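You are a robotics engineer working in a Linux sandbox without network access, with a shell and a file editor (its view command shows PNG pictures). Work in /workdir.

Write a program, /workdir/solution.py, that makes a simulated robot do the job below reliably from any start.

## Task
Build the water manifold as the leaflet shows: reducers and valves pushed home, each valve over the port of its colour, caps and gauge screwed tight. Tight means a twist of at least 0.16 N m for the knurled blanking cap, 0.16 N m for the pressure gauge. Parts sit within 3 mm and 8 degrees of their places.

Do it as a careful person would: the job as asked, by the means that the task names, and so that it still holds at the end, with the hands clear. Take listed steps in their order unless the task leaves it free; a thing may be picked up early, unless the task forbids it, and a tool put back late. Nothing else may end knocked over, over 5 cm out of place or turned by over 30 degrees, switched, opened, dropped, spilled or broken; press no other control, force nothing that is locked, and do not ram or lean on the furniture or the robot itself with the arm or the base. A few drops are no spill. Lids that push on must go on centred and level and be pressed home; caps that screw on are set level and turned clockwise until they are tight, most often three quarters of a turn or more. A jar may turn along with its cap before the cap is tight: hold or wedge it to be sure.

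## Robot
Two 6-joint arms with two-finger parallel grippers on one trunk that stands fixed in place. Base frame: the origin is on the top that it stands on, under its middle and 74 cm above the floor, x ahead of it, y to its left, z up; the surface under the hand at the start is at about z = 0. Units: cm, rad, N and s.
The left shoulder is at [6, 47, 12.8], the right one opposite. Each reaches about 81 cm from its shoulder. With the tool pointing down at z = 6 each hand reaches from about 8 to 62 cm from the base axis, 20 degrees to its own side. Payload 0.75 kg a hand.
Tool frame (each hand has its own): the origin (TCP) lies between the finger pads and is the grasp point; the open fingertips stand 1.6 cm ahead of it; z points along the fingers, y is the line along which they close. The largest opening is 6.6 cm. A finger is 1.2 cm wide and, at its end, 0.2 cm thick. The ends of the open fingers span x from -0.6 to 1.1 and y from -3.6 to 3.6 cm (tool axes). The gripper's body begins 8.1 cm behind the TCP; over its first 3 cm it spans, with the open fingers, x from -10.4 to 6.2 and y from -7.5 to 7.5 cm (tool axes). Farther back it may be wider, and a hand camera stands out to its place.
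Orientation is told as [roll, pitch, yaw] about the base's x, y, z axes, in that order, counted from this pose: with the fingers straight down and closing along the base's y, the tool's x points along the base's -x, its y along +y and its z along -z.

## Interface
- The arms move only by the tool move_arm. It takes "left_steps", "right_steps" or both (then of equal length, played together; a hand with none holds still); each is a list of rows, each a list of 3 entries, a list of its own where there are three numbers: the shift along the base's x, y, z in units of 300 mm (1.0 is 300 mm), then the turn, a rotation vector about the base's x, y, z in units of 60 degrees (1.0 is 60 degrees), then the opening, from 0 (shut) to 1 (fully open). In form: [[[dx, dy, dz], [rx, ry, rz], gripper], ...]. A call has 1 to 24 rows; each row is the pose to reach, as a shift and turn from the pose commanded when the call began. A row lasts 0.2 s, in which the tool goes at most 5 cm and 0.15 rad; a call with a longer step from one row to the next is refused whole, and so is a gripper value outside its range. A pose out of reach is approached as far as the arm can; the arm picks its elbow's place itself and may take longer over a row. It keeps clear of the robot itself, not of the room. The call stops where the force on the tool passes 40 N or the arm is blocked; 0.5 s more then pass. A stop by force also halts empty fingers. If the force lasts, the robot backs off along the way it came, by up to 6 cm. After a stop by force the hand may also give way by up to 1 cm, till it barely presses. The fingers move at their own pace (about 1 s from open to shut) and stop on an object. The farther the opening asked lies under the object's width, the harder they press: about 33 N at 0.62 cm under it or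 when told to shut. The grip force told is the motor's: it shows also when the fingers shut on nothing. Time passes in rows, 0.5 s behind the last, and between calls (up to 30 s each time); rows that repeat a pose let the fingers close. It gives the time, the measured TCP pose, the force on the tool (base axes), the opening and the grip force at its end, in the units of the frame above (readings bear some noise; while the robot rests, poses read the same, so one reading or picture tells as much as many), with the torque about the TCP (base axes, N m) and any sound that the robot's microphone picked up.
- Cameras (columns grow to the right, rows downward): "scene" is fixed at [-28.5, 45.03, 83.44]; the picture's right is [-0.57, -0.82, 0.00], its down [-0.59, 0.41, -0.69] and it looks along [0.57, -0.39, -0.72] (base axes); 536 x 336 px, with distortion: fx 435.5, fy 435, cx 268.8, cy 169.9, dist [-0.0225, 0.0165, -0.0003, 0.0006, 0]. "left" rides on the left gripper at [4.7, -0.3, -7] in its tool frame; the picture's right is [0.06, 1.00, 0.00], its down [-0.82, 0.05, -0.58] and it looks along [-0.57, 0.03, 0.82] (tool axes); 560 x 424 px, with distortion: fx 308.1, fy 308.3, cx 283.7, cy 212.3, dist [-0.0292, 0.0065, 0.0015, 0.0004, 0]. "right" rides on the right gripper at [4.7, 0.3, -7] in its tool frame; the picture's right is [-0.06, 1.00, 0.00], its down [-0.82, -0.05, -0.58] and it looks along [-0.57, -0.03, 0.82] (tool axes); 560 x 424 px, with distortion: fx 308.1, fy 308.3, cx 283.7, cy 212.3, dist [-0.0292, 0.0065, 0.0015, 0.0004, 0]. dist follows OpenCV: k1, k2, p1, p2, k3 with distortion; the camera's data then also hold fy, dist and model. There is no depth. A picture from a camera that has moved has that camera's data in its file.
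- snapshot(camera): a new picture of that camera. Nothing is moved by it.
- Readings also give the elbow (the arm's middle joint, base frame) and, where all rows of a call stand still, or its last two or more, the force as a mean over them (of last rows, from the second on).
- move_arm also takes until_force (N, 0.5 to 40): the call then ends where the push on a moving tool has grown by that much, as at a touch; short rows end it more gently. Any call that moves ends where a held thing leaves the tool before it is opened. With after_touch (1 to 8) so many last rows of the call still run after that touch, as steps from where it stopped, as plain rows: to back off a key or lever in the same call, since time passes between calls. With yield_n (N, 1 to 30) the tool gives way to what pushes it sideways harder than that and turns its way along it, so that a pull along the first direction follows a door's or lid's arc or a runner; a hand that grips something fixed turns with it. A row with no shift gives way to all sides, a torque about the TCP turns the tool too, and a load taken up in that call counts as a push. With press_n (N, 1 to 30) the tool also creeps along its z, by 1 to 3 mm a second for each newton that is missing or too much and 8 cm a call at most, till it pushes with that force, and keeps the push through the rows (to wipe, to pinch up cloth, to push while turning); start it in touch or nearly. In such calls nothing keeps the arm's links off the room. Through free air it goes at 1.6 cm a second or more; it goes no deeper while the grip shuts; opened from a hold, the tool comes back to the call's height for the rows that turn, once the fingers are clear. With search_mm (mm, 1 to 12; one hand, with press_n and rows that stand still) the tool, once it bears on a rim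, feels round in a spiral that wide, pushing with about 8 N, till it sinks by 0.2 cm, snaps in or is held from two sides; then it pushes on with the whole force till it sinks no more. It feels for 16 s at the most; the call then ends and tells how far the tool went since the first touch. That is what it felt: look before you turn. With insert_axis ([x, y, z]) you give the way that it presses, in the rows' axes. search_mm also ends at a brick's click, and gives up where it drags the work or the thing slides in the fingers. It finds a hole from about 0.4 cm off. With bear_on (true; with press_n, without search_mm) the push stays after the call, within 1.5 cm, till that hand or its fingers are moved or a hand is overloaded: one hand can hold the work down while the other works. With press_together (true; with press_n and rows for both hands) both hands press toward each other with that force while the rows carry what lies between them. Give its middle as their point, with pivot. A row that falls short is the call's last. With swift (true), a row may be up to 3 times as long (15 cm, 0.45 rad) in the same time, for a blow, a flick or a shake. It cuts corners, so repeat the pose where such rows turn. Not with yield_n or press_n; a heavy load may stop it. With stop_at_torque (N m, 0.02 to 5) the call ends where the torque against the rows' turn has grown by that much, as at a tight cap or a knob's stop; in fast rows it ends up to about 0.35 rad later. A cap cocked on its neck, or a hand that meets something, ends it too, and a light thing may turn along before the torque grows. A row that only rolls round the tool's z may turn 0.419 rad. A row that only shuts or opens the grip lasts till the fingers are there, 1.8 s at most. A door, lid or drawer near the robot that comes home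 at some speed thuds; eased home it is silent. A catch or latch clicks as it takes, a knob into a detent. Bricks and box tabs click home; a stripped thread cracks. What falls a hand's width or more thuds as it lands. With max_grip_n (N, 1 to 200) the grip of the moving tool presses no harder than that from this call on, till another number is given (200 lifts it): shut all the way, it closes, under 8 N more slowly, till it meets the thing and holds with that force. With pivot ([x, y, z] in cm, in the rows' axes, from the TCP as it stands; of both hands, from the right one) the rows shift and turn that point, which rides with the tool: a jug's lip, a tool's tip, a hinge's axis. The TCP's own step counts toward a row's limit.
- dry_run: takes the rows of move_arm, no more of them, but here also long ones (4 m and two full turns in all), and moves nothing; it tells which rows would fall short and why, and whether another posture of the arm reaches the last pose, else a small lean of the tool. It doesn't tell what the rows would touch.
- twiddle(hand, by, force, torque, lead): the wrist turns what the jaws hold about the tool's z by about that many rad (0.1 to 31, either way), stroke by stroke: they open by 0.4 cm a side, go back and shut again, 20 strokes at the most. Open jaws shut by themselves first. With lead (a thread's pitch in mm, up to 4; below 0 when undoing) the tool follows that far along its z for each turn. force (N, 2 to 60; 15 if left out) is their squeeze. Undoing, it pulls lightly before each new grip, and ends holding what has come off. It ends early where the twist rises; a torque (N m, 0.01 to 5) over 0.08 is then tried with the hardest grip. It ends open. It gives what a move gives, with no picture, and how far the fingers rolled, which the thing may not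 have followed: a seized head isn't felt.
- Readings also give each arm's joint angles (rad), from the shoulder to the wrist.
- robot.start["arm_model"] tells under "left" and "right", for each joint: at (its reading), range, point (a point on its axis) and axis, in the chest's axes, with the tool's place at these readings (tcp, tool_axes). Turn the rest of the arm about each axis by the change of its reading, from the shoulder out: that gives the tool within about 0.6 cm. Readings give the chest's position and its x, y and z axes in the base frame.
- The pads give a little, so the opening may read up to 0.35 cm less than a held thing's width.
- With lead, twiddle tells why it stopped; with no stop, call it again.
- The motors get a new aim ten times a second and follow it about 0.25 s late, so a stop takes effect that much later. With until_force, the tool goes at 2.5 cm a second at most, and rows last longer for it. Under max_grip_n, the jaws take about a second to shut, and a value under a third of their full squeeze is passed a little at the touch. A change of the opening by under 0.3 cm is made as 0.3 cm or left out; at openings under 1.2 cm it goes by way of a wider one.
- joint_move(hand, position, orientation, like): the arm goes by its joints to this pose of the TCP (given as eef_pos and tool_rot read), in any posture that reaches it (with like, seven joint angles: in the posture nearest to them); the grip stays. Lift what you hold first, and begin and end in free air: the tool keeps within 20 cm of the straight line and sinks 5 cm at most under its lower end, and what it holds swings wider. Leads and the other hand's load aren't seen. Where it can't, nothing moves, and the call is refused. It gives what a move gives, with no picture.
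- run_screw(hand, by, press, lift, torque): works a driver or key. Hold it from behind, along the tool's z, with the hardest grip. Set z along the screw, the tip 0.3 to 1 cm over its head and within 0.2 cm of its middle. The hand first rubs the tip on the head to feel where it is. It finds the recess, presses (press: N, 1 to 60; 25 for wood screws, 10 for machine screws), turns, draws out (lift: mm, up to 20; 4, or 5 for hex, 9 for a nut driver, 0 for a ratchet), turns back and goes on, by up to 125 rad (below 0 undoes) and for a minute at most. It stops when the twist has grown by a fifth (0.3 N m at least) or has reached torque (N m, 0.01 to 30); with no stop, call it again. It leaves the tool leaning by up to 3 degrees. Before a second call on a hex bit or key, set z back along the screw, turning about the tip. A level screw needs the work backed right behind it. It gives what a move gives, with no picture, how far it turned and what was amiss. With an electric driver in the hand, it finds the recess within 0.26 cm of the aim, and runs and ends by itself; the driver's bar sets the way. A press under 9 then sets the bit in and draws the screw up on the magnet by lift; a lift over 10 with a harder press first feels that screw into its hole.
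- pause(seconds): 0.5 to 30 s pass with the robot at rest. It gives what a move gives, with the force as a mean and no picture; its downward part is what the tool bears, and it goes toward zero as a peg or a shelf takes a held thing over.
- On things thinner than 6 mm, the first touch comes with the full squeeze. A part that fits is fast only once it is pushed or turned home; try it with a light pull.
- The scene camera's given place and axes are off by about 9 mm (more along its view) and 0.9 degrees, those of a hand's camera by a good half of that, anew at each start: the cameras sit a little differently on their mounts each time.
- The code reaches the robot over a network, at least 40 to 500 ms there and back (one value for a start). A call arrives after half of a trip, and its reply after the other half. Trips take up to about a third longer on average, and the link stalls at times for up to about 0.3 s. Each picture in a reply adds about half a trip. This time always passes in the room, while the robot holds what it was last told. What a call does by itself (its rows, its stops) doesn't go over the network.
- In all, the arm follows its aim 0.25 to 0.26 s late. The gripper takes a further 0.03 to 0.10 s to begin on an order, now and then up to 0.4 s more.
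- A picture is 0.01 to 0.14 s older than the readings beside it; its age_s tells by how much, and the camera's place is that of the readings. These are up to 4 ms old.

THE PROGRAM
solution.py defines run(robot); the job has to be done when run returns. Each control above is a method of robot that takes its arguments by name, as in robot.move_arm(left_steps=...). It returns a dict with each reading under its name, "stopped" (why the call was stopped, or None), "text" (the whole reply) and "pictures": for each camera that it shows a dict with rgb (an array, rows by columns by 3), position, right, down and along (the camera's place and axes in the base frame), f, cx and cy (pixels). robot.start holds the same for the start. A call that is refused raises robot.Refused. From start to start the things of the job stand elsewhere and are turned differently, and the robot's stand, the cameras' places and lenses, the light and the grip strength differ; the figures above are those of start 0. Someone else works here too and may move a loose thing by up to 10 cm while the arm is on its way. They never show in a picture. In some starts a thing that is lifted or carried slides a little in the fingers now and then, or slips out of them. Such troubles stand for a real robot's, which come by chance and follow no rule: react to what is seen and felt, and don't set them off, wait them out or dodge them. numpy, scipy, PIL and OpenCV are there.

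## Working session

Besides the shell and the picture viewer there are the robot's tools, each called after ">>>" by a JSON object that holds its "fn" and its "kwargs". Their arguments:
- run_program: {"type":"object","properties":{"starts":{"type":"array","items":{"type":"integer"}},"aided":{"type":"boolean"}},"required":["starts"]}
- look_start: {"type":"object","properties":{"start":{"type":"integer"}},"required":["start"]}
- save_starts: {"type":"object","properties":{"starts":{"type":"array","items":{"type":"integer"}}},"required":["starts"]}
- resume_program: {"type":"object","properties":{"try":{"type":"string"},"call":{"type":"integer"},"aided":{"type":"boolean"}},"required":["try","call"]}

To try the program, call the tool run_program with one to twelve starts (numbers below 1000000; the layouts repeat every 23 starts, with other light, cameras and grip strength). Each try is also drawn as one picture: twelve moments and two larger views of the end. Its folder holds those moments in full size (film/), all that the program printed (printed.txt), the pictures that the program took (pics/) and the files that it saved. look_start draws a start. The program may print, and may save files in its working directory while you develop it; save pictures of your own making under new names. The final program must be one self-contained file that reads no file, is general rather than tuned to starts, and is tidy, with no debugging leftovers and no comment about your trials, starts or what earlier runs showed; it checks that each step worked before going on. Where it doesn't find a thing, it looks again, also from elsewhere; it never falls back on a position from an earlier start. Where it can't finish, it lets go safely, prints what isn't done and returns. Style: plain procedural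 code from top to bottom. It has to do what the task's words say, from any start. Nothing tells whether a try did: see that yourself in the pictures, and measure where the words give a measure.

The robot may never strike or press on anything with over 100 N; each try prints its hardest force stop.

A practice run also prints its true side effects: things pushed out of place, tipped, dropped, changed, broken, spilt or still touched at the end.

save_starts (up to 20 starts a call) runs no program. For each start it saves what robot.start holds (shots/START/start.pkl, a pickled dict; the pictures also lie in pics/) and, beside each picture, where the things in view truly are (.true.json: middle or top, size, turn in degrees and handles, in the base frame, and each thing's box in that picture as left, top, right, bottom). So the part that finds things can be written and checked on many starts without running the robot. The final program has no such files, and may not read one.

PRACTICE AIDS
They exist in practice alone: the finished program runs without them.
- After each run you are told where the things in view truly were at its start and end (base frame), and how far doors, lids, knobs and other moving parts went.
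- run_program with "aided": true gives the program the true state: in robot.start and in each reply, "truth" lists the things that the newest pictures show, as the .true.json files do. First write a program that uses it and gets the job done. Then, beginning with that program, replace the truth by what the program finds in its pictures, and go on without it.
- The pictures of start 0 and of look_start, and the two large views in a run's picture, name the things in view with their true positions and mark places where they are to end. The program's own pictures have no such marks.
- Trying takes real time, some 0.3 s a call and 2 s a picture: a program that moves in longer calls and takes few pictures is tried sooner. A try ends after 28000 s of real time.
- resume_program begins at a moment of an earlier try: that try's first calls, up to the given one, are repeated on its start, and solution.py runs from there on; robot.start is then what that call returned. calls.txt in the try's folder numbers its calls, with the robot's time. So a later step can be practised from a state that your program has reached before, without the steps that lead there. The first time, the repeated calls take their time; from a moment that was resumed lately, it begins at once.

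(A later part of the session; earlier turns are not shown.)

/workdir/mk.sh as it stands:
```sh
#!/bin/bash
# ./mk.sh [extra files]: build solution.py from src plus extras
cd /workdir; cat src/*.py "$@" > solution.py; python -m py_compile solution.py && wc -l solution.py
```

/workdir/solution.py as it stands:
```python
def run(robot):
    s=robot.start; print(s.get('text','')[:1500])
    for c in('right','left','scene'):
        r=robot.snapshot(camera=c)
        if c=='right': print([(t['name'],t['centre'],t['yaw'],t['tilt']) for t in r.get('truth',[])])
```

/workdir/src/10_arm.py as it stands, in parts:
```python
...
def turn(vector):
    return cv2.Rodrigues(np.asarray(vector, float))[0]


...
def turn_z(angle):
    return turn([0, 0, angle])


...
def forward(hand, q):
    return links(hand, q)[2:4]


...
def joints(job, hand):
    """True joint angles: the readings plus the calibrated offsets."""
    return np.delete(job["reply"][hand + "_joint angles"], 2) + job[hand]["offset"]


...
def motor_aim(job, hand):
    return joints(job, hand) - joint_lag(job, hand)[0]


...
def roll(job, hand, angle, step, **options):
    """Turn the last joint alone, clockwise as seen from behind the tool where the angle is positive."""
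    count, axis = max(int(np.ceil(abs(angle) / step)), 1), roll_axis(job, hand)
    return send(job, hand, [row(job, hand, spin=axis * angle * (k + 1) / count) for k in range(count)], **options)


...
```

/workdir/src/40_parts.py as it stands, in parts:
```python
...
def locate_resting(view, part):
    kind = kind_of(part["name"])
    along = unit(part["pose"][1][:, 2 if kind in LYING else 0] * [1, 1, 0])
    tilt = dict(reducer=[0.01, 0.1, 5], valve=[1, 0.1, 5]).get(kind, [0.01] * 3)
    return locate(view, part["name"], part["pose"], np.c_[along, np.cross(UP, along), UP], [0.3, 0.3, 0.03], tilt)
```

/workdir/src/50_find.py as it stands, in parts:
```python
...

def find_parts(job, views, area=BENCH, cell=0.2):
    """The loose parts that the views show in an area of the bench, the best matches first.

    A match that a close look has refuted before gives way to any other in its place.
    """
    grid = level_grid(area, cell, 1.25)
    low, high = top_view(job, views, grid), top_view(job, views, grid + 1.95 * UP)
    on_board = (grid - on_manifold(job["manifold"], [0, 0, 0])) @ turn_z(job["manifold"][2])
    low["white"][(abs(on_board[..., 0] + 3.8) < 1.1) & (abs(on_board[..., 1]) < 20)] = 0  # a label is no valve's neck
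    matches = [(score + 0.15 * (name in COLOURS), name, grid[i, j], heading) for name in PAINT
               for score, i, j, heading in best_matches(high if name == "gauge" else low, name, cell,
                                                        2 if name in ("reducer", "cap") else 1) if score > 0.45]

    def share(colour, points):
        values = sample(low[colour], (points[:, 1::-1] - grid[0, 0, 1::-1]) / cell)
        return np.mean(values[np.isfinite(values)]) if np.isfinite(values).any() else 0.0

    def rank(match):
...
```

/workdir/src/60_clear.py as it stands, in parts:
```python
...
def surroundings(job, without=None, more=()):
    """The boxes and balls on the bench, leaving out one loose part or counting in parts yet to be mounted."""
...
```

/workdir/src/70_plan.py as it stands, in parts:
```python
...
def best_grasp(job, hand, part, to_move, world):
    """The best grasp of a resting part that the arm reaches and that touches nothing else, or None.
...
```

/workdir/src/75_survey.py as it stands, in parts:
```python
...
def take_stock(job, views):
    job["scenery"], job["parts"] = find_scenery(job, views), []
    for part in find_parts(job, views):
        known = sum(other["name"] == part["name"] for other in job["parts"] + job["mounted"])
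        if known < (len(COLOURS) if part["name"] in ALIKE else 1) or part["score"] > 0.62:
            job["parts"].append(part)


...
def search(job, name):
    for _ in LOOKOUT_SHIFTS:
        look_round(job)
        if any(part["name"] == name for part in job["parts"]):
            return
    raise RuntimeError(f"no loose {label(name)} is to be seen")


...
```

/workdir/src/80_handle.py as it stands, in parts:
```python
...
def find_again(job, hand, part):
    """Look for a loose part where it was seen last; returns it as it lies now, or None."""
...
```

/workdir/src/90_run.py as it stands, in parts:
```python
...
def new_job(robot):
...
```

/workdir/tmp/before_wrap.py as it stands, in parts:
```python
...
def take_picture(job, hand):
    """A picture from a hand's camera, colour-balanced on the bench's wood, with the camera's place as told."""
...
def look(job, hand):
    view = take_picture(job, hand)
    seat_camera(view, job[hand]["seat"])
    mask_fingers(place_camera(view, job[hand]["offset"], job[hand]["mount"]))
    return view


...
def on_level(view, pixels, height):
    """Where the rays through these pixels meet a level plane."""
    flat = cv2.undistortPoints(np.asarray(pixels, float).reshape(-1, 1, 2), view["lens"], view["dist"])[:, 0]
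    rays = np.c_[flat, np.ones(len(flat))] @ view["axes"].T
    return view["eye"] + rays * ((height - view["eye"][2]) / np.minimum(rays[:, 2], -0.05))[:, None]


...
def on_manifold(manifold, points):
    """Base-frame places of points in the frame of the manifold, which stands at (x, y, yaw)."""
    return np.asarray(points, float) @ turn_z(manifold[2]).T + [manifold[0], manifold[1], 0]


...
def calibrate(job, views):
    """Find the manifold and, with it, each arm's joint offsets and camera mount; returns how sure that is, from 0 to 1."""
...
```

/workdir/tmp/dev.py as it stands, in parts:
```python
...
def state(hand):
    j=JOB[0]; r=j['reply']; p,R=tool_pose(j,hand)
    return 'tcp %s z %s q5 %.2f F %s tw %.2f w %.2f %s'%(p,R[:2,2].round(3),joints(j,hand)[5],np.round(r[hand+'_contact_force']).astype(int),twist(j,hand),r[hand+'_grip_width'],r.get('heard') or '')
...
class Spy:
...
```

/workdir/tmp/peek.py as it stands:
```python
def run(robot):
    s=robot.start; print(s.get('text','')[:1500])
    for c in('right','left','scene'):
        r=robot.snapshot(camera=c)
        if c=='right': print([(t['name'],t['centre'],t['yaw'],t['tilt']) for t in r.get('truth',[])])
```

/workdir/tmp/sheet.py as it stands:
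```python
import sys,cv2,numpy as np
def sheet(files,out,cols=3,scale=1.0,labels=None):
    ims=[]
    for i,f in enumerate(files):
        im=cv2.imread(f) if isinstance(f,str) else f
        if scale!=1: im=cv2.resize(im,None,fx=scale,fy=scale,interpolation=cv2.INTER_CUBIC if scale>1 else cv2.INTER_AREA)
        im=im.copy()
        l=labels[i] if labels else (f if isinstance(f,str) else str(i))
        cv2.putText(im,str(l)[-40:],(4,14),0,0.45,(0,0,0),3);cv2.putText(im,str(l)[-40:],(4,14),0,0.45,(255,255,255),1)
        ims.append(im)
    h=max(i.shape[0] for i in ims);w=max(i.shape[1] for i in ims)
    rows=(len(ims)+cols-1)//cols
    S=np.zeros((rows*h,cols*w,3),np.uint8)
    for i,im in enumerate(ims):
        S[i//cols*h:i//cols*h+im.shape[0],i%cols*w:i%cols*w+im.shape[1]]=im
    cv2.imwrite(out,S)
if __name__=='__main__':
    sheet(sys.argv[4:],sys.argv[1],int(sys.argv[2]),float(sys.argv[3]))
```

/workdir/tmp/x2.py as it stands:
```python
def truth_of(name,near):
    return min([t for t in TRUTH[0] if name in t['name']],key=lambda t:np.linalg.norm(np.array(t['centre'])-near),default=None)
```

```bash
cd /workdir && cat src/40_parts.py; sed -n 1,200p src/30_manifold.py | grep -n -A60 "^def calibrate"
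```

```text
# ---------------------------------------------------------------- the parts

# Each part's frame has its origin in the middle and z toward its upper end; a valve's lever is on its +x side.
# A shape is a list of cylinders on that axis: (from z, to z, radius).
# "plugged" is what shows of a reducer in its port, and "capped" is a valve with its cap on.
SHAPES = dict(reducer=[(-3.66, 0.11, 1.08), (0.43, 3.7, 0.735)], plugged=[(-1.35, 0.11, 1.08), (0.43, 3.7, 0.735)],
              valve=[(-2.76, 1.6, 1.335), (1.6, 2.82, 1.28)], cap=[(-0.8, 0.55, 1.7), (0.55, 0.8, 1.585)],
              capped=[(-2.76, 1.6, 1.335), (1.6, 2.95, 1.7), (2.95, 3.2, 1.585)], gauge=[(-0.5, 1.6, 2.5)])
BOTTOM = dict(gauge=-1.6, reducer=-3.7, valve=-2.78, cap=-0.8)
TOP_WIDTH = dict(reducer=1.5, valve=2.6, cap=3.2, gauge=5.0)  # what the fingers span on a part's upper end
GRIP_HEIGHT = dict(reducer=2.5, valve=2.7, cap=1.3, gauge=1.3)  # and how far over its middle the TCP then is
TOP_MARK = dict(reducer=0.605, plugged=0.605, valve=0.8, gauge=2.22)  # radius of the bore or dial in the upper face
LEVER = np.array([[2.05, -0.66, -1.41], [2.64, 0.66, 1.19]])
WITH_LEVER, LYING, ALIKE = ("valve", "capped"), ("reducer", "valve"), ("reducer", "cap")
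LEVER_DROOP = np.radians(13)
REST_HEIGHT = dict(reducer=1.1, valve=1.35, cap=0.8, gauge=1.6)
PAINT = dict(blue="blue", green="green", red="red", yellow="gold", reducer="copper", cap="gold", gauge="white")


def kind_of(name):
    return "valve" if name in COLOURS else name


def label(name):
    return name + " valve" if name in COLOURS else name


def inside_part(kind, points, shrink=0.05):
    radius, z = np.hypot(points[..., 0], points[..., 1]), points[..., 2]
    inside = np.any([(radius < r - shrink) & (z > low + shrink) & (z < high - shrink)
                     for low, high, r in SHAPES[kind]], 0)
    if kind in WITH_LEVER:
        inside |= np.all((points > LEVER[0] + shrink) & (points < LEVER[1] - shrink), -1)
    return inside


def part_outline(kind, pos, rot, view):
    """The rims, flanks and lever edges of a part at a pose, and which of them the part itself doesn't hide."""
    eye = (view["eye"] - pos) @ rot
    far = np.hypot(eye[0], eye[1])
    pieces = [circle([0, 0, SHAPES[kind][-1][1]], TOP_MARK[kind], 32)] if kind in TOP_MARK else []
    for low, high, radius in SHAPES[kind]:
        pieces += [circle([0, 0, z], radius - 0.03, 28) for z in (low, high)]
        for side in (1, -1):
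            angle = np.arctan2(eye[1], eye[0]) + side * np.arccos(min(radius / far, 1))
            x, y = radius * np.cos(angle), radius * np.sin(angle)
            pieces.append(segment([x, y, low], [x, y, high], int(5 * (high - low))))
    if kind in WITH_LEVER:
        for x in LEVER[:, 0]:
            corners = [[x, LEVER[j, 1], LEVER[k, 2]] for j, k in ((0, 0), (1, 0), (1, 1), (0, 1))]
            pieces += [segment(corners[k - 1], corners[k], count) for k, count in enumerate((10, 4, 10, 4))]
    points, tangents = joined(pieces)
    sight = unit(eye - points)
    rays = points[:, None] + np.array([0.15, 0.3, 0.6, 1.0, 1.5, 2.2, 3.0, 4.0])[:, None] * sight[:, None]
    visible = ~inside_part(kind, rays).any(1) & (abs(np.sum(tangents * sight, 1)) < 0.96)
    if kind in ("reducer", "plugged") and eye[2] > 6:  # seen end on, the thin rim would be taken for the bore's edge
        visible &= (points[:, 2] < 3.69) | (np.hypot(points[:, 0], points[:, 1]) < 0.65)
    return points @ rot.T + pos, tangents @ rot.T, visible


def colour_scorer(view, name, kind):
    """A function that tells, for a pose, by how many pixels of how many a part's colours prevail in its silhouette."""
    free = (view["fingers"] == 0) & ~view["masks"]["dark"]
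    body, top = (free * (2.0 * view["masks"][paint] - 1) for paint in (PAINT[name], "gold" if kind == "capped" else "white"))
    shape = [(1.6, 1.6, 2.22)] if kind == "gauge" else SHAPES[kind]
    solids = [(np.r_[circle([0, 0, low], radius, 14)[0], circle([0, 0, high], radius, 14)[0]],
               2 if k and kind in WITH_LEVER else 1) for k, (low, high, radius) in enumerate(shape)]
    if kind in WITH_LEVER:
        solids.append((np.array(list(itertools.product(*LEVER.T))), 1))
    if kind in TOP_MARK and kind != "gauge":
        solids.append((circle([0, 0, shape[-1][1]], TOP_MARK[kind], 14)[0], 0))

    def score(pos, rot):
        labels, eye = np.zeros(free.shape, np.uint8), (view["eye"] - pos) @ rot
        for corners, paint in sorted(solids, key=lambda solid: -np.linalg.norm(solid[0].mean(0) - eye)):
            hull = cv2.convexHull(np.rint(4 * project(view, corners @ rot.T + pos)).astype(np.int32))
            cv2.fillConvexPoly(labels, hull, paint, shift=2)
        column, line, width, height = cv2.boundingRect(labels)
        window = np.s_[line:line + height, column:column + width]
        labels = labels[window]
        return body[window][labels == 1].sum() + top[window][labels == 2].sum(), np.count_nonzero(labels[free[window]]) + 1

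    return score


def edge_scorer(view, kind, pose, blur):
    """A function that tells, for many small shifts and turns of a part at once, how well its outline lies on edges."""
    points, tangents, visible = part_outline(kind, *pose, view)
    points, tangents = points[visible], tangents[visible]
    nx, ny = (unit(project(view, points + 0.01 * tangents) - project(view, points))[:, ::-1] * [1, -1]).T
    smooth = cv2.GaussianBlur(np.sqrt(view["rgb"]), (0, 0), blur)
    gx, gy = (cv2.Sobel(smooth, -1, dx, 1 - dx) * blur / 8 for dx in (1, 0))
    slopes = np.dstack([np.sum(a * b, 2) for a, b in ((gx, gx), (gx, gy), (gy, gy))])
    slopes[view["fingers"] > 0] = 0.03, 0, 0.03

    def score(shifts, turns):
        moved = (points - pose[0]) @ Rotation.from_rotvec(-turns).as_matrix() + (pose[0] + shifts)[:, None]
        across = np.sum(sample(slopes, project(view, moved)) * np.c_[nx * nx, 2 * nx * ny, ny * ny], 2)
        return np.mean(across / (across + 0.08), 1)

    return score


def best_guess(rate, spread, count):
    """The values with the highest rating, sought by drawing ever closer round the best so far."""
    draws, centre, scatter = np.random.default_rng(0), np.zeros(len(spread)), 1.2 * spread
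    for _ in range(6):
        tries = np.r_[[centre], centre + scatter * draws.standard_normal((count, len(spread)))]
        best = tries[np.argsort(0.003 * np.sum((tries / spread) ** 2, 1) - rate(tries))[:8]]
        centre, scatter = best[0], 0.6 * best.std(0) + 0.3 * scatter
    return centre


def locate(view, name, pose, axes, shift, tilt, kind=None):
    """A part's pose in a view, from a guess that is off by about so many cm and degrees on the given axes.

    Also returns how sure it is, from 0 to 1: the share of the outline that meets an edge, if the colours agree.
    """
    def moved(values):
        return pose[0] + axes @ values[:3], turn(axes @ values[3:]) @ pose[1]

    def outline(values, view):
        return part_outline(kind, *moved(values), view)

    kind, spread = kind or kind_of(name), np.r_[shift, np.radians(tilt)]
    colours, edges = colour_scorer(view, name, kind), edge_scorer(view, kind, pose, 2.0)
    area, fits = colours(*pose)[1], [(-9.0, pose, 0.0)]
    for guess in (best_guess(lambda tries: [colours(*moved(values))[0] / area for values in tries], spread, 70),
                  best_guess(lambda tries: edges(tries[:, :3] @ axes.T, tries[:, 3:] @ axes.T), spread, 1200), np.zeros(6)):
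        values, share, met = fit_outline([view], outline, np.zeros(6), spread, (5, 3, 2, 2), guess)
        agreement = np.divide(*colours(*moved(values)))
        if met > 15 and agreement > -0.2:
            fits.append((share + 0.3 * agreement - 0.003 * np.sum((values / spread) ** 2), moved(values), share))
    return max(fits, key=lambda fit: fit[0])[1:]


def resting_pose(kind, place, heading, side=1):
    """A part on the bench: caps and the gauge stand, the others lie with their upper end along the heading."""
    pos = np.r_[place[:2], REST_HEIGHT[kind]]
    if kind in ("cap", "gauge"):
        return pos, np.eye(3)
    droop = LEVER_DROOP if kind == "valve" else 0.0
    lever = np.array([0, side * np.cos(droop), -np.sin(droop)])
    return pos, turn_z(heading) @ np.c_[lever, np.cross([1, 0, 0], lever), [1, 0, 0]]


def locate_resting(view, part):
    kind = kind_of(part["name"])
    along = unit(part["pose"][1][:, 2 if kind in LYING else 0] * [1, 1, 0])
    tilt = dict(reducer=[0.01, 0.1, 5], valve=[1, 0.1, 5]).get(kind, [0.01] * 3)
    return locate(view, part["name"], part["pose"], np.c_[along, np.cross(UP, along), UP], [0.3, 0.3, 0.03], tilt)
76:def calibrate(job, views):
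77-    """Find the manifold and, with it, each arm's joint offsets and camera mount; returns how sure that is, from 0 to 1."""
78-    for hand in SIDE:
79-        job[hand]["seat"] = np.mean([view["seat"] for view in views if view["hand"] == hand], 0)
80-    for view in views:
81-        seat_camera(view, job[view["hand"]]["seat"])
82-        place_camera(view, np.zeros(6), np.zeros(6))
83-    sights = [(view, colour, pixel) for view in views for colour, pixel in port_rings(view)]
84-    guesses = np.array([on_level(view, pixel, RING_TOP)[0, :2] - [0, STATIONS[colour]]
85-                        for view, colour, pixel in sights]).reshape(-1, 2)
86-    if any(sum(view["hand"] == hand for view, _, _ in sights) < 4 for hand in SIDE):
87-        return 0.0
88-    start = np.r_[np.median(guesses, 0), np.zeros(25)]
89-    spread = np.r_[5, 5, 0.2, np.tile(np.r_[np.radians([2.5] * 6), [0.5] * 3, np.radians([0.5] * 3)], 2)]
90-
91-    def placed(values, view):
92-        own = values[3:15] if view["hand"] == "left" else values[15:]
93-        return place_camera(view, own[:6], own[6:])
94-
95-    def ring_cost(values):
96-        miss = np.concatenate([project(placed(values, view), on_manifold(values, [0, STATIONS[colour], RING_TOP - 0.1]))
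97-                               - pixel for view, colour, pixel in sights]) / 2
98-        return np.r_[np.sign(miss) * np.sqrt(2 * np.hypot(1, miss) - 2), (values - start) / spread]
99-
100-    def outline(values, view):
101-        placed(values, view)
102-        return finger_outline(view) if "only_fingers" in view else manifold_outline(values, view)
103-
104-    rough = least_squares(ring_cost, start, x_scale=spread, max_nfev=60).x
105-    near = [view for view in views if in_picture(view, project(view, outline(rough, view)[0])).sum() > 30]
106-    for view in views:
107-        mask_fingers(placed(rough, view), 25)
108-    values = fit_outline(near, outline, start, spread, (6, 4, 3), rough)[0]
109-    for hand in SIDE:
110-        own = [view for view in views if view["hand"] == hand]
111-        fingers = np.median([view["rgb"] for view in own], 0)
112-        near += [dict(own[0], rgb=fingers, fingers=0 * own[0]["fingers"], only_fingers=True)] * 2
113-    values, share, _ = fit_outline(near, outline, start, spread, (10, 5, 3, 2, 2), values)
114-    job["manifold"] = values[:3]
115-    for hand, own in (("left", values[3:15]), ("right", values[15:])):
116-        job[hand].update(offset=own[:6], mount=own[6:])
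117-    for view in views:
118-        mask_fingers(placed(values, view))
119-    return share
```

```bash
cd /workdir && cat > tmp/rp.py <<'EOF'
# offline replay of an unaided run's pictures
import sys,json,glob,re,pickle,numpy as np,cv2
src=''.join(open(f).read() for f in sorted(glob.glob('/workdir/src/*.py'))); exec(src,globals())
np.set_printoptions(suppress=True,precision=2,linewidth=200)
CK=pickle.load(open(sorted(glob.glob('/workdir/runs/048_start58/ck/*.pkl'))[0],'rb'))
class Fake:
    start={}
    def snapshot(s,camera): return dict(pictures={camera:s.pic})
def newjob(): return new_job(Fake())
def files(d): return sorted([f for f in glob.glob(d+'/pics/*_*t.json')],key=lambda f:int(re.search(r'pics/(\d+)_',f).group(1)))
def num(f): return int(re.search(r'pics/(\d+)_',f).group(1))
def load(job,f,width=6.6,raw=False):
    h='left' if '_left' in f else 'right'; j=json.load(open(f)); j={k:(np.array(v) if isinstance(v,list) else v) for k,v in j.items()}
    j['rgb']=cv2.imread(f[:-4]+'png')[:,:,::-1].copy(); job['robot'].pic=j
    u,_,v=np.linalg.svd(np.c_[j['right'],j['down'],j['along']]); seat=CK[h]['seat']; rot=u@v@turn(seat[3:]).T; pos=j['position']-rot@seat[:3]
    job['reply']={h+'_eef_pos':pos,h+'_tool_rot':Rotation.from_matrix(rot@TOOL_DOWN.T).as_euler('xyz'),h+'_grip_width':width}
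    return take_picture(job,h) if raw else look(job,h)
def surveyed(d,n=26):
    job=newjob(); fs=[f for f in files(d) if num(f)>0][:n]; vs=[load(job,f,raw=True) for f in fs]
    print('cal',calibrate(job,vs)); take_stock(job,vs[:14]); return job
def stock(job): return ' '.join('%s(%.1f,%.1f)%.2f'%(p['name'][:3],*p['pose'][0][:2],p.get('score',0)) for p in job['parts'])
EOF
cat > tmp/rp1.py <<'EOF'
exec(open('/workdir/tmp/rp.py').read())
d='/workdir/runs/049_start114'; job=surveyed(d); print(job['manifold'],stock(job)); pickle.dump({k:v for k,v in job.items() if k!='robot'},open('/workdir/tmp/j114.pkl','wb'))
for n in (162,203,280,325):
    v=load(job,d+'/pics/%d_right.json'%n); found=find_parts(job,[v],(0,28,-18,10))
    print(n,[(p['name'],p['pose'][0][:2].round(1),round(float(p['score']),2)) for p in found])
    for p in found:
        if p['name']=='gauge': r=locate_resting(v,p); print('  locate',r[0][0],r[1])
EOF
python tmp/rp1.py
```

```text
cal 0.8888356492573072
[23.1  -6.28 -0.01] yel(31.8,-48.4)0.94 red(7.6,-13.0)0.94 gre(8.6,-29.6)0.93 gau(38.8,12.2)0.82 cap(23.2,-37.4)0.78 blu(15.0,-7.8)0.77 red(35.2,31.0)0.76 cap(6.0,12.4)0.72 red(13.4,7.8)0.72 cap(12.8,-0.2)0.71 red(32.8,2.2)0.70 red(19.8,33.0)0.69 cap(43.4,-5.4)0.65
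162 [('yellow', array([12.6, -1. ]), 0.89), ('reducer', array([13.4,  8. ]), 0.73)]
203 [('gauge', array([12. , -5.8]), 0.86), ('cap', array([12.6, -0. ]), 0.68), ('reducer', array([13.2,  7.8]), 0.65), ('red', array([  6.8, -12.4]), 0.64)]
  locate [11.95 -5.78  1.64] 0.8028169014084507
280 [('gauge', array([12.2, -5.8]), 0.93), ('red', array([  7.8, -13.4]), 0.91), ('cap', array([12.6, -0.4]), 0.73)]
  locate [11.99 -5.79  1.63] 0.8860759493670886
325 [('gauge', array([12. , -5.8]), 0.87)]
  locate [11.96 -5.78  1.64] 0.9295774647887324
```

```bash
cd /workdir && cat > tmp/rp2.py <<'EOF'
exec(open('/workdir/tmp/rp.py').read())
d='/workdir/runs/049_start114'; job=dict(pickle.load(open('/workdir/tmp/j114.pkl','rb')),robot=Fake())
F={num(f):f for f in files(d)}
def rnd(a,b): take_stock(job,[load(job,F[n]) for n in F if a<=n<=b]); print('round',a,stock(job))
_look=look
def again(n,part):
    global look
    v=load(job,F[n]); look=lambda j,h:v
    r=find_again(job,v['hand'],part); look=_look; print('again',n,r and r['pose'][0],stock(job),job['refuted'])
    if r: print('  grasps',[(h,(g and round(g['cost'],1))) for h in SIDE for g in [best_grasp(job,h,r,False,surroundings(job,r))]])
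G=lambda:[p for p in job['parts'] if p['name']=='gauge']
job['parts']=[p for p in job['parts'] if p['name']!='gauge']+[dict(name='gauge',pose=(np.array([12,-5.8,1.6]),np.eye(3)))]
job['reply']={}
try: again(162,G()[0])
except KeyError as e: print('key',e)
rnd(166,197)
for p in G()[:1]:
    try: again(203,p)
    except KeyError as e: print('key',e)
rnd(207,238); rnd(244,275)
for p in G()[:1]:
    try: again(280,p)
    except KeyError as e: print('key',e)
rnd(289,319)
EOF
python tmp/rp2.py
```

```text
again 162 None yel(12.6,-1.0)0.89 red(13.2,7.8)0.69 red(7.6,-13.0)0.94 gre(8.6,-29.6)0.93 cap(23.2,-37.4)0.78 red(35.2,31.0)0.76 cap(6.0,12.4)0.72 red(32.8,2.2)0.70 red(19.8,33.0)0.69 cap(43.4,-5.4)0.65 [('gauge', array([12. , -5.8,  1.6]))]
round 166 gre(36.2,-22.0)1.01 yel(31.8,-48.4)0.93 red(7.6,-13.0)0.88 blu(34.4,-33.8)0.86 cap(23.2,-37.4)0.78 red(19.8,33.0)0.72 cap(6.0,12.4)0.72 red(13.4,7.8)0.72 red(35.2,30.8)0.70 cap(12.8,-0.2)0.68 red(32.8,2.2)0.67 cap(43.4,-5.4)0.63 gau(67.8,35.0)0.54 gau(12.0,-5.8)0.83
again 203 None gre(36.2,-22.0)1.01 yel(31.8,-48.4)0.93 red(7.6,-13.0)0.88 blu(34.4,-33.8)0.86 cap(23.2,-37.4)0.78 red(19.8,33.0)0.72 cap(6.0,12.4)0.72 red(13.4,7.8)0.72 red(35.2,30.8)0.70 cap(12.8,-0.2)0.68 red(32.8,2.2)0.67 cap(43.4,-5.4)0.63 gau(12.0,-5.8)0.83 [('gauge', array([12. , -5.8,  1.6])), ('gauge', array([67.8, 35. ,  1.6]))]
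round 207 gre(36.2,-22.0)0.99 red(7.6,-13.0)0.90 yel(31.8,-48.4)0.87 blu(34.4,-34.0)0.81 red(19.8,33.0)0.76 cap(23.2,-37.2)0.76 red(35.2,30.8)0.75 red(32.8,2.0)0.72 red(13.4,7.8)0.68 yel(12.6,-0.8)0.65 cap(6.0,12.4)0.65 cap(43.2,-5.4)0.65
round 244 gre(36.0,-22.0)1.00 yel(31.8,-48.4)0.95 red(7.6,-13.0)0.89 blu(34.4,-33.8)0.80 cap(23.2,-37.2)0.79 red(35.2,30.8)0.77 red(19.8,33.0)0.73 cap(6.0,12.4)0.71 red(13.4,7.8)0.71 red(32.8,2.2)0.71 cap(12.8,0.0)0.70 cap(43.4,-5.4)0.64 gau(65.4,30.0)0.51 gau(12.0,-5.8)0.79
again 280 None gre(36.0,-22.0)1.00 yel(31.8,-48.4)0.95 red(7.6,-13.0)0.89 blu(34.4,-33.8)0.80 cap(23.2,-37.2)0.79 red(35.2,30.8)0.77 red(19.8,33.0)0.73 cap(6.0,12.4)0.71 red(13.4,7.8)0.71 red(32.8,2.2)0.71 cap(12.8,0.0)0.70 cap(43.4,-5.4)0.64 gau(12.0,-5.8)0.79 [('gauge', array([12. , -5.8,  1.6])), ('gauge', array([67.8, 35. ,  1.6])), ('gauge', array([65.4, 30. ,  1.6]))]
round 289 gre(36.2,-22.0)1.00 yel(31.8,-48.2)0.92 red(7.6,-13.0)0.87 blu(34.4,-33.8)0.83 cap(23.2,-37.4)0.78 cap(6.0,12.4)0.74 red(19.8,33.0)0.73 red(13.4,7.8)0.72 red(35.2,30.8)0.71 cap(12.8,-0.2)0.68 red(32.8,2.4)0.66 cap(43.4,-5.4)0.64 gau(12.0,-5.8)0.84
```

```bash
cd /workdir && python - <<'EOF'
s=open('tmp/rp2.py').read()
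s=s.replace("G=lambda:[p for p in job['parts'] if p['name']=='gauge']","G=lambda:[p for p in job['parts'] if p['name']=='gauge' and p['pose'][0][0]<30]")
s=s.replace("    if r: print(","    if 0: print(")
open('tmp/rp2.py','w').write(s)
EOF
python tmp/rp2.py | grep again | cut -c1-400; sed -n 40,125p src/70_plan.py
```

```text
again 162 None yel(12.6,-1.0)0.89 red(13.2,7.8)0.69 red(7.6,-13.0)0.94 gre(8.6,-29.6)0.93 cap(23.2,-37.4)0.78 red(35.2,31.0)0.76 cap(6.0,12.4)0.72 red(32.8,2.2)0.70 red(19.8,33.0)0.69 cap(43.4,-5.4)0.65 [('gauge', array([12. , -5.8,  1.6]))]
again 203 None yel(12.6,-1.2)0.84 gre(36.2,-22.0)1.01 red(7.6,-13.0)0.88 blu(34.4,-33.8)0.86 cap(23.2,-37.4)0.78 red(19.8,33.0)0.72 cap(6.0,12.4)0.72 red(13.4,7.8)0.72 red(35.2,30.8)0.70 red(32.8,2.2)0.67 cap(43.4,-5.4)0.63 gau(67.8,35.0)0.54 [('gauge', array([12. , -5.8,  1.6])), ('gauge', array([12. , -5.8,  1.6]))]
again 280 None yel(12.6,-1.4)0.75 gre(36.0,-22.0)1.00 red(7.6,-13.0)0.89 blu(34.4,-33.8)0.80 cap(23.2,-37.2)0.79 red(35.2,30.8)0.77 red(19.8,33.0)0.73 cap(6.0,12.4)0.71 red(13.4,7.8)0.71 red(32.8,2.2)0.71 cap(43.4,-5.4)0.64 gau(65.4,30.0)0.51 [('gauge', array([12. , -5.8,  1.6])), ('gauge', array([12. , -5.8,  1.6])), ('gauge', array([12. , -5.8,  1.6]))]

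def best_grasp(job, hand, part, to_move, world):
    """The best grasp of a resting part that the arm reaches and that touches nothing else, or None.

    Grasps like those that have just gone wrong count as worse.
    """
    lying = kind_of(part["name"]) in LYING
    if np.linalg.norm(part["pose"][0] - shoulder(hand)) > 76:
        return None
    world = world[0], world[1][np.r_[np.linalg.norm(world[1][:-1, :3] - part["pose"][0], axis=1) < 24, True]]
    attitudes = [(cost + (pitch / 14) ** 2 + (lean / 10) ** 2, pitch, lean, *grip, drag)
                 for cost, *grip, most, drag in grip_points(part, to_move)
                 for pitch in (0, 14, -14, 28, -28, 42, -42, 45, -45, 49, -49)[:11 if to_move else 7 if lying else 1]
                 for lean in range(-most, most + 1, 10)]
    best, now = None, joints(job, hand)
    for cost, pitch, lean, point, closing, width, depths, drag in sorted(attitudes, key=lambda option: option[0]):
        if best and cost > best["cost"]:
            break
        rot = frame(-UP, np.cross(closing, -UP)) @ turn_x(np.radians(lean)) @ turn_y(np.radians(pitch))
        if lying and not to_move and rot[:, 2] @ part["pose"][1][:, 2] < -0.1:
            continue  # the hand would lean over the end that the other hand is to take
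        for depth, (spare, aside) in itertools.product(depths, ((1.6, 0), (1.0, 0), (1.4, 0.4), (1.4, -0.4))):
            opening = min(width + spare, FULL_OPENING)
            pose = point + rot @ [-0.3 * lying, aside, depth - 1.6], rot
            way = [joints_for(hand, *backed(pose, back)) for back in (HOVER, 0, 1.2, 3, 6)]
            if any(q is None for q in way):
                break
            gap = np.inf if (opening - width) / 2 - abs(aside) > 0.29 else 0.0
            for q in way:
                gap = min(gap, clearance(world, arm_balls(hand, q, opening))) if gap > 0.1 else gap
            total = (cost + 2 * (1.6 - spare) + 3 * abs(aside) + 3 * (depths[0] - depth) + 25 * max(0.6 - gap, 0) ** 2
                     + 0.1 * np.linalg.norm(way[0] - now) + 3 * max(0.7 - way[0][2], 0)
                     + 25 * max(1 - room_to_foot(hand, *pose), 0)
                     + sum(7 * likeness(pose, missed) for missed in job[hand]["missed"]))
            if gap > 0.1 and (best is None or total < best["cost"]):
                best = dict(cost=total, pose=pose, opening=opening, width=width, drag=drag,
                            in_hand=chain(reverse((pose[0] - aside * rot[:, 1], rot)), part["pose"]))
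    return best


def within_reach(hand, pose, pivot):
    """A tool pose, leant about a point toward the shoulder as little as is needed for the arm to reach it."""
    hinge = np.cross(unit((pivot - shoulder(hand)) * [1, 1, 0]), UP)
    leant = [chain((pivot, turn(lean * hinge)), (pose[0] - pivot, pose[1])) for lean in np.radians(np.arange(0, 31, 3))]
    return next((option for option in leant if joints_for(hand, option[0] + 0.7 * UP, option[1]) is not None), pose)


def reaches(job, hand, name, station):
    """Whether an arm can set a part onto a station with its tool upright."""
    pos = seated_part(job, name, station)["pose"][0] + (7.5 if kind_of(name) in LYING else 5.5) * UP
    return joints_for(hand, pos, TOOL_DOWN) is not None


def pickers(job, name, station):
    """The hands that may pick a part for a station: what lies has to go through a hand-over."""
    return [OTHER[hand] if kind_of(name) in LYING else hand for hand in SIDE if reaches(job, hand, name, station)]


def free_place(job, hand, part, in_hand, opening, takers, world):
    """Where a hand can put a part down so that one of the takers, if any, can pick it for use: its pose, or None."""
    ground = world[0][1:], world[1]
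    spots = []
    for spot in level_grid((4, 54, -34, 34.1), 2.0, part["pose"][0][2]).reshape(-1, 3):
        far = max(np.linalg.norm(spot - shoulder(hand)),
                  min(np.linalg.norm(spot - shoulder(taker)) for taker in takers or [hand]))
        if far < 72 and room_to_foot(hand, spot, TOOL_DOWN) > 2:
            room = min(clearance(ground, np.array([[*spot, 0]])), clearance(ground, np.array([[*spot[:2], 13, 4]])) + 1)
            spots.append((max(far - 56, 0) + 0.03 * far + 0.15 * max(14 - spot[0], 0) - min(room, 8), spot))
    for _, spot in sorted(spots, key=lambda option: option[0])[:60]:
        options = []
        for yaw in np.radians(np.arange(0, 360, 30)):
            placed = dict(part, pose=(spot, turn_z(yaw) @ part["pose"][1]))
            way = [joints_for(hand, *backed(chain(placed["pose"], reverse(in_hand)), back)) for back in (0, 3, HOVER)]
            if any(q is None for q in way) or clearance(ground, spine(placed)) < 1.5:
                continue
            if min(clearance(ground, arm_balls(hand, q, opening)) for q in way) > 0.8:
                if not takers:
                    return placed["pose"]
                grasps = [best_grasp(job, taker, placed, False, world) for taker in takers]
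                options += [(grasp["cost"], placed["pose"]) for grasp in grasps if grasp and grasp["cost"] < 9]
                if options and kind_of(part["name"]) not in LYING:
                    break
        if options:
            return min(options, key=lambda option: option[0])[1]
    return None
```

```bash
cd /workdir && cp src/50_find.py tmp/50_v2.txt && python - <<'EOF'
p='src/50_find.py'; s=open(p).read()
old=s[s.index('    on_board = (grid'):s.index('    matches = [(score')]
new='''    low["white"][no_neck(job, grid, low["white"])] = 0
'''
s=s.replace(old,new)
s=s.replace('''def find_parts(''','''def no_neck(job, grid, white):
    """Where the white of a top view can't be a valve's neck: on the labels, and in patches as broad as the dial."""
    on_board = (grid - on_manifold(job["manifold"], [0, 0, 0])) @ turn_z(job["manifold"][2])
    labels = (abs(on_board[..., 0] + 3.8) < 1.1) & (abs(on_board[..., 1]) < 20)
    inner, outer = (cv2.getStructuringElement(cv2.MORPH_ELLIPSE, (size, size)) for size in (17, 27))
    broad = cv2.filter2D(np.nan_to_num(white), -1, inner / inner.sum(), borderType=cv2.BORDER_CONSTANT) > 0.75
    return labels | (cv2.dilate(broad.astype(np.uint8), outer) > 0)


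def find_parts(''')
open(p,'w').write(s)
EOF
grep -n "find_parts(" src/*.py
cat > tmp/rp3.py <<'EOF'
exec(open('/workdir/tmp/rp.py').read())
import os
new_nn=no_neck
def old_nn(job,grid,white):
    b=(grid-on_manifold(job["manifold"],[0,0,0]))@turn_z(job["manifold"][2]); return (abs(b[...,0]+3.8)<1.1)&(abs(b[...,1])<20)
def both(f):
    global no_neck
    out=[]
    for no_neck in (old_nn,new_nn): out.append({(p['name'],*np.round(p['pose'][0][:2]).tolist()):round(float(p['score']),2) for p in f()})
    a,b=out
    return {k:(a.get(k),b.get(k)) for k in {**a,**b} if abs(a.get(k,0)-b.get(k,0))>0.03}
for d in sys.argv[1:]:
    pk='/workdir/tmp/j_%s.pkl'%d.split('/')[-1]
    if not os.path.exists(pk):
        job=surveyed(d); pickle.dump({k:v for k,v in job.items() if k!='robot'},open(pk,'wb'))
    job=dict(pickle.load(open(pk,'rb')),robot=Fake()); fs=[f for f in files(d) if num(f)>0]
    vs=[load(job,f) for f in fs[:14]]; print(d,'survey',both(lambda:find_parts(job,vs)),flush=True); n=0
    for f in fs[26:]:
        z=json.load(open(f))['position'][2]
        if 15.5<z<21:
            v=load(job,f); c=on_level(v,[280,150],1.2)[0]; n+=1
            r=both(lambda:[p for p in find_parts(job,[v],(c[0]-14,c[0]+14,c[1]-14,c[1]+14)) if p['score']>0.65])
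            if r: print('  ',num(f),r,flush=True)
    print('  views',n)
EOF
(python tmp/rp3.py runs/049_start11[2-7] > tmp/o0.txt 2>&1 &  python tmp/rp3.py runs/049_start11[89] runs/049_start1[23]? > tmp/o1.txt 2>&1; wait); cat tmp/o0.txt tmp/o1.txt
```

```text
src/50_find.py:104:def find_parts(job, views, area=BENCH, cell=0.2):
src/75_survey.py:49:    for part in find_parts(job, views):
src/75_survey.py:104:    found = [part for part in find_parts(job, [view], area) if part["score"] > 0.65 and plain(part)]
cal 0.8635674583122789
runs/049_start112 survey {}
  views 42
cal 0.8189834024896265
runs/049_start113 survey {}
  views 43
cal 0.8888356492573072
runs/049_start114 survey {}
   102 {('blue', 7.0, -8.0): (0.82, None)}
   123 {('green', 9.0, -24.0): (0.82, None)}
   125 {('green', 30.0, -18.0): (0.82, None)}
   162 {('yellow', 13.0, -1.0): (0.88, None), ('gauge', 12.0, -6.0): (None, 0.88), ('cap', 13.0, 0.0): (None, 0.68)}
   642 {('blue', 32.0, -22.0): (None, 0.68)}
  views 47
cal 0.8761904761904762
runs/049_start115 survey {}
  views 42
cal 0.8535080956052429
runs/049_start116 survey {}
   102 {('yellow', 15.0, -3.0): (0.82, None)}
  views 49
cal 0.8891675025075225
runs/049_start117 survey {}
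   718 {('red', 43.0, -9.0): (0.81, None)}
  views 40
cal 0.8961578400830738
runs/049_start118 survey {}
   104 {('green', 13.0, 3.0): (0.82, None)}
   491 {('blue', 48.0, -5.0): (0.82, None)}
  views 37
cal 0.8987626546681665
runs/049_start119 survey {}
   566 {('green', 14.0, -7.0): (0.68, None)}
  views 48
cal 0.8953550453817405
runs/049_start120 survey {}
  views 38
cal 0.889873417721519
runs/049_start121 survey {}
   566 {('green', 41.0, -2.0): (0.84, None)}
   570 {('green', 27.0, -39.0): (0.82, None)}
  views 41
cal 0.8989288656962373
runs/049_start122 survey {}
  views 38
cal 0.8636363636363636
runs/049_start130 survey {}
   575 {('yellow', 33.0, 1.0): (0.8, None)}
  views 36
```

```bash
cd /workdir/runs && python /workdir/tmp/sheet.py /workdir/tmp/a.png 4 0.55 049_start114/pics/{102,125,642}_*.png 049_start116/pics/102_*.png 049_start117/pics/718_*.png 049_start118/pics/{104,491}_*.png 049_start119/pics/566_*.png 049_start121/pics/{566,570}_*.png 049_start130/pics/575_*.png; cd /workdir; cp tmp/peek.py solution.py
```

```text
(no output)
```

View /workdir/tmp/a.png

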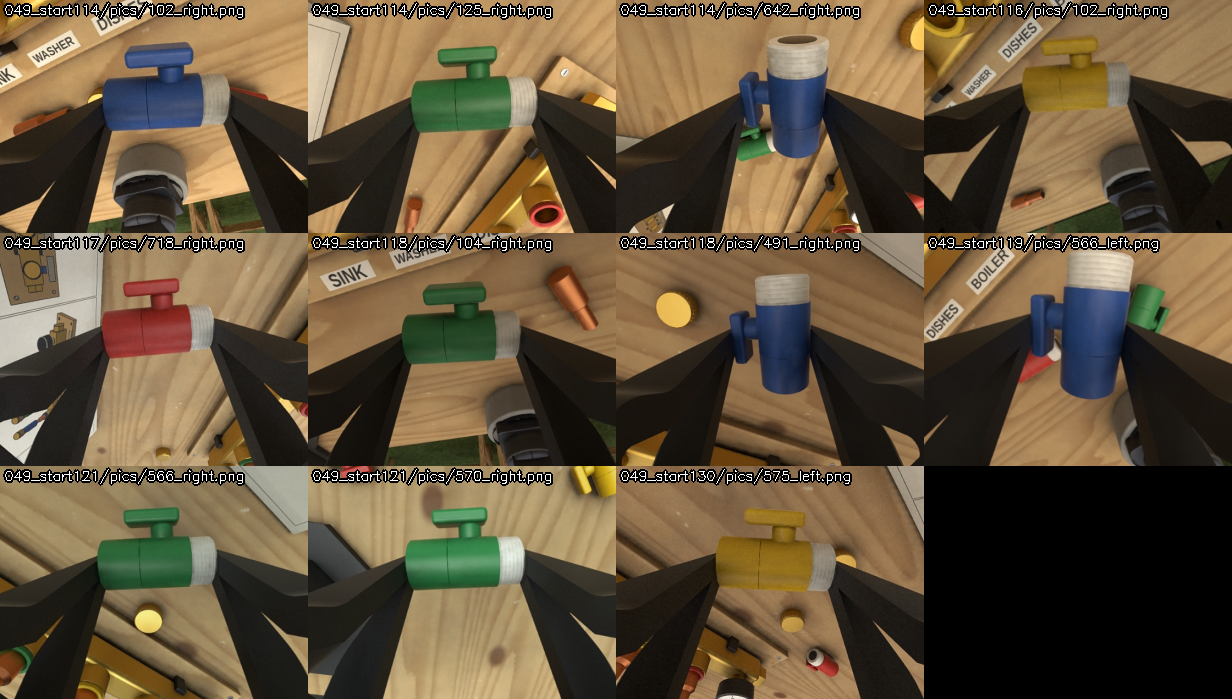

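```bash
cd /workdir && sed -i 's/for size in (17, 27))/for size in (17, 21))/' src/50_find.py && python tmp/rp2.py | cut -c1-330; cat > tmp/r2.py <<'EOF'
def run(robot):
    job=JOB[0]=dict(pickle.load(open('/workdir/tmp/j_049_start112.pkl','rb')),robot=Spy(robot),reply=robot.start); h='right'; job[h]['opening']=4.8
    def show(tag):
        job['robot'].snapshot(camera=h); c,v=truth_of('blanking',np.array([28,-8,16])),truth_of('red valve',np.array([28,-8,13]))
        print(tag,state(h),np.round(job['reply'][h+'_moment'],2),'|',c and (c['centre'],c['tilt']),v and (v['centre'],v['yaw'],v['tilt']))
    show('start'); print('aim',forward(h,motor_aim(job,h))[0])
    total=SIDE[h]*joints(job,h)[5]-STROKE/2
    for k in range(7):
        roll(job,h,total/7,0.4); show(k)
EOF
./mk.sh tmp/dev.py tmp/x2.py tmp/r2.py; python -c "import solution"; rm -f out.txt
```

```text
again 162 [11.99 -5.77  1.62] gau(12.0,-5.8)0.88 red(13.2,7.8)0.69 cap(12.6,-0.8)0.67 yel(31.8,-48.4)0.94 red(7.6,-13.0)0.94 gre(8.6,-29.6)0.93 cap(23.2,-37.4)0.78 red(35.2,31.0)0.76 cap(6.0,12.4)0.72 red(32.8,2.2)0.70 red(19.8,33.0)0.69 cap(43.4,-5.4)0.65 []
round 166 gre(36.2,-22.0)1.01 yel(31.8,-48.4)0.93 red(7.6,-13.0)0.88 blu(34.4,-33.8)0.86 gau(12.0,-5.8)0.83 cap(23.2,-37.4)0.78 red(19.8,33.0)0.72 cap(6.0,12.4)0.72 red(13.4,7.8)0.72 red(35.2,30.8)0.70 cap(12.8,-0.2)0.68 red(32.8,2.2)0.67 cap(43.4,-5.4)0.63
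again 203 [11.95 -5.78  1.64] gau(11.9,-5.8)0.86 cap(12.6,0.0)0.68 gre(36.2,-22.0)1.01 yel(31.8,-48.4)0.93 red(7.6,-13.0)0.88 blu(34.4,-33.8)0.86 cap(23.2,-37.4)0.78 red(19.8,33.0)0.72 cap(6.0,12.4)0.72 red(13.4,7.8)0.72 red(35.2,30.8)0.70 red(32.8,2.2)0.67 cap(43.4,-5.4)0.63 []
round 207 gre(36.2,-22.0)0.99 red(7.6,-13.0)0.90 yel(31.8,-48.4)0.87 gau(12.0,-5.8)0.86 blu(34.4,-34.0)0.81 red(19.8,33.0)0.76 cap(23.2,-37.2)0.76 red(35.2,30.8)0.75 red(32.8,2.0)0.72 red(13.4,7.8)0.68 cap(6.0,12.4)0.65 cap(43.2,-5.4)0.65 cap(12.6,-0.2)0.59
round 244 gre(36.0,-22.0)1.00 yel(31.8,-48.4)0.95 red(7.6,-13.0)0.89 blu(34.4,-33.8)0.80 gau(12.0,-5.8)0.79 cap(23.2,-37.2)0.79 red(35.2,30.8)0.77 red(19.8,33.0)0.73 cap(6.0,12.4)0.71 red(13.4,7.8)0.71 red(32.8,2.2)0.71 cap(12.8,0.0)0.70 cap(43.4,-5.4)0.64
again 280 [11.99 -5.79  1.63] gau(12.0,-5.8)0.93 cap(12.6,-0.4)0.73 gre(36.0,-22.0)1.00 yel(31.8,-48.4)0.95 red(7.6,-13.0)0.89 blu(34.4,-33.8)0.80 cap(23.2,-37.2)0.79 red(35.2,30.8)0.77 red(19.8,33.0)0.73 cap(6.0,12.4)0.71 red(13.4,7.8)0.71 red(32.8,2.2)0.71 cap(43.4,-5.4)0.64 []
round 289 gre(36.2,-22.0)1.00 yel(31.8,-48.2)0.92 red(7.6,-13.0)0.87 gau(12.0,-5.8)0.84 blu(34.4,-33.8)0.83 cap(23.2,-37.4)0.78 cap(6.0,12.4)0.74 red(19.8,33.0)0.73 red(13.4,7.8)0.72 red(35.2,30.8)0.71 cap(12.8,-0.2)0.68 red(32.8,2.4)0.66 cap(43.4,-5.4)0.64
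1995 solution.py
```

>>> {"fn": "resume_program", "kwargs": {"try": "049_start112", "call": 1057, "aided": true}}

```text
start 112: the program ran to its end; ended at 1991 s after 15 calls; force stops 0; side effects: none; picture: runs/051_start112/film.png
truly, at the start (base frame, cm): copper reducer middle [35.1, 8.2, 1.1], turned -105.0 degrees; blue valve middle [44.0, -8.9, 1.2], turned 94.0 degrees; knurled blanking cap middle [38.1, 26.1, 0.8], turned -92.0 degrees; copper reducer middle [23.5, 36.5, 1.1], turned -122.0 degrees; green valve middle [19.1, -9.8, 1.2], turned -131.0 degrees; knurled blanking cap middle [10.4, 4.9, 0.8], turned -30.0 degrees; copper reducer middle [11.2, 31.0, 1.1], turned -58.0 degrees; yellow valve middle [19.2, -28.7, 1.2], turned -81.0 degrees; copper reducer middle [49.9, 32.2, 1.1], turned -180.0 degrees; red valve middle [48.6, -33.0, 1.2], turned 118.0 degrees; knurled blanking cap middle [31.8, -38.0, 0.8], turned -159.0 degrees; pressure gauge middle [38.3, -17.4, 1.6], turned -34.0 degrees; sink trap carton middle [68.0, -46.0, 5.0], turned -97.0 degrees
truly, at the end (base frame, cm): copper reducer middle [28.0, -8.0, 8.7], turned -82.0 degrees; blue valve middle [27.3, 13.0, 13.2], turned -91.0 degrees; knurled blanking cap middle [28.0, 6.0, 15.6], turned 112.0 degrees; copper reducer middle [28.0, 13.0, 8.7], turned 32.0 degrees; green valve middle [27.3, 6.0, 13.2], turned -90.0 degrees; knurled blanking cap middle [28.0, -8.0, 15.7], turned -50.0 degrees; copper reducer middle [28.0, -1.0, 8.7], turned -82.0 degrees; yellow valve middle [27.4, -1.0, 13.3], turned -92.0 degrees; knurled blanking cap middle [28.0, 13.0, 15.6], turned 69.0 degrees; copper reducer middle [28.0, 6.0, 8.7], turned 34.0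 degrees; red valve middle [27.3, -8.0, 13.2], turned -93.0 degrees; knurled blanking cap middle [28.1, -1.0, 15.6], turned 86.0 degrees; pressure gauge middle [28.0, -15.0, 6.6], turned 173.0 degrees; leaflet middle [65.7, 5.5, 13.3], turned -89.0 degrees
start tcp [27.67 -7.74 16.65] z [ 0.   -0.01] q5 2.75 F [ 0 -1 -2] tw 0.01 w 4.78  [ 0.22 -0.14  0.01] | ([28.0, -8.0, 15.7], 0) ([27.3, -8.0, 13.2], -93.0, 0)
aim [27.64 -7.73 16.61]
0 tcp [27.62 -7.89 16.47] z [ 0.01 -0.03] q5 1.99 F [0 1 4] tw -0.03 w 4.78  [-0.09  0.16 -0.03] | ([28.0, -8.0, 15.7], 0) ([27.3, -8.0, 13.2], -93.0, 0)
1 tcp [27.6  -7.89 16.47] z [ 0.01 -0.03] q5 1.20 F [-1 -2  2] tw 0.01 w 4.78  [ 0.25 -0.22  0.02] | ([28.0, -8.0, 15.7], 0) ([27.3, -8.0, 13.2], -93.0, 0)
2 tcp [27.45 -7.92 16.41] z [-0.   -0.03] q5 0.40 F [-1 -1  1] tw 0.02 w 4.78  [ 0.1  -0.03  0.02] | ([28.0, -8.0, 15.7], 0) ([27.3, -8.0, 13.2], -93.0, 0)
3 tcp [27.43 -7.96 16.27] z [-0.   -0.03] q5 -0.38 F [-2 -3  2] tw -0.02 w 4.78  [-0.12  0.16 -0.02] | ([28.0, -8.0, 15.7], 0) ([27.3, -8.0, 13.2], -93.0, 0)
4 tcp [27.42 -8.04 16.22] z [-0.01 -0.03] q5 -1.17 F [-5 -8 -1] tw -0.04 w 4.78  [ 0.21 -0.01 -0.04] | ([28.0, -8.0, 15.7], 0) ([27.3, -8.0, 13.2], -93.0, 0)
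5 tcp [27.38 -8.03 16.19] z [-0.01 -0.04] q5 -1.96 F [-5 -8 -3] tw -0.01 w 4.78  [ 0.09 -0.16 -0.01] | ([28.0, -8.0, 15.7], 0) ([27.3, -8.0, 13.2], -93.0, 0)
6 tcp [27.47 -8.06 16.12] z [-0.02 -0.04] q5 -2.74 F [ -7 -12  -4] tw -0.02 w 4.78  [ 0.17 -0.1  -0.02] | ([28.0, -8.0, 15.7], 0) ([27.3, -8.0, 13.2], -93.0, 0)
```

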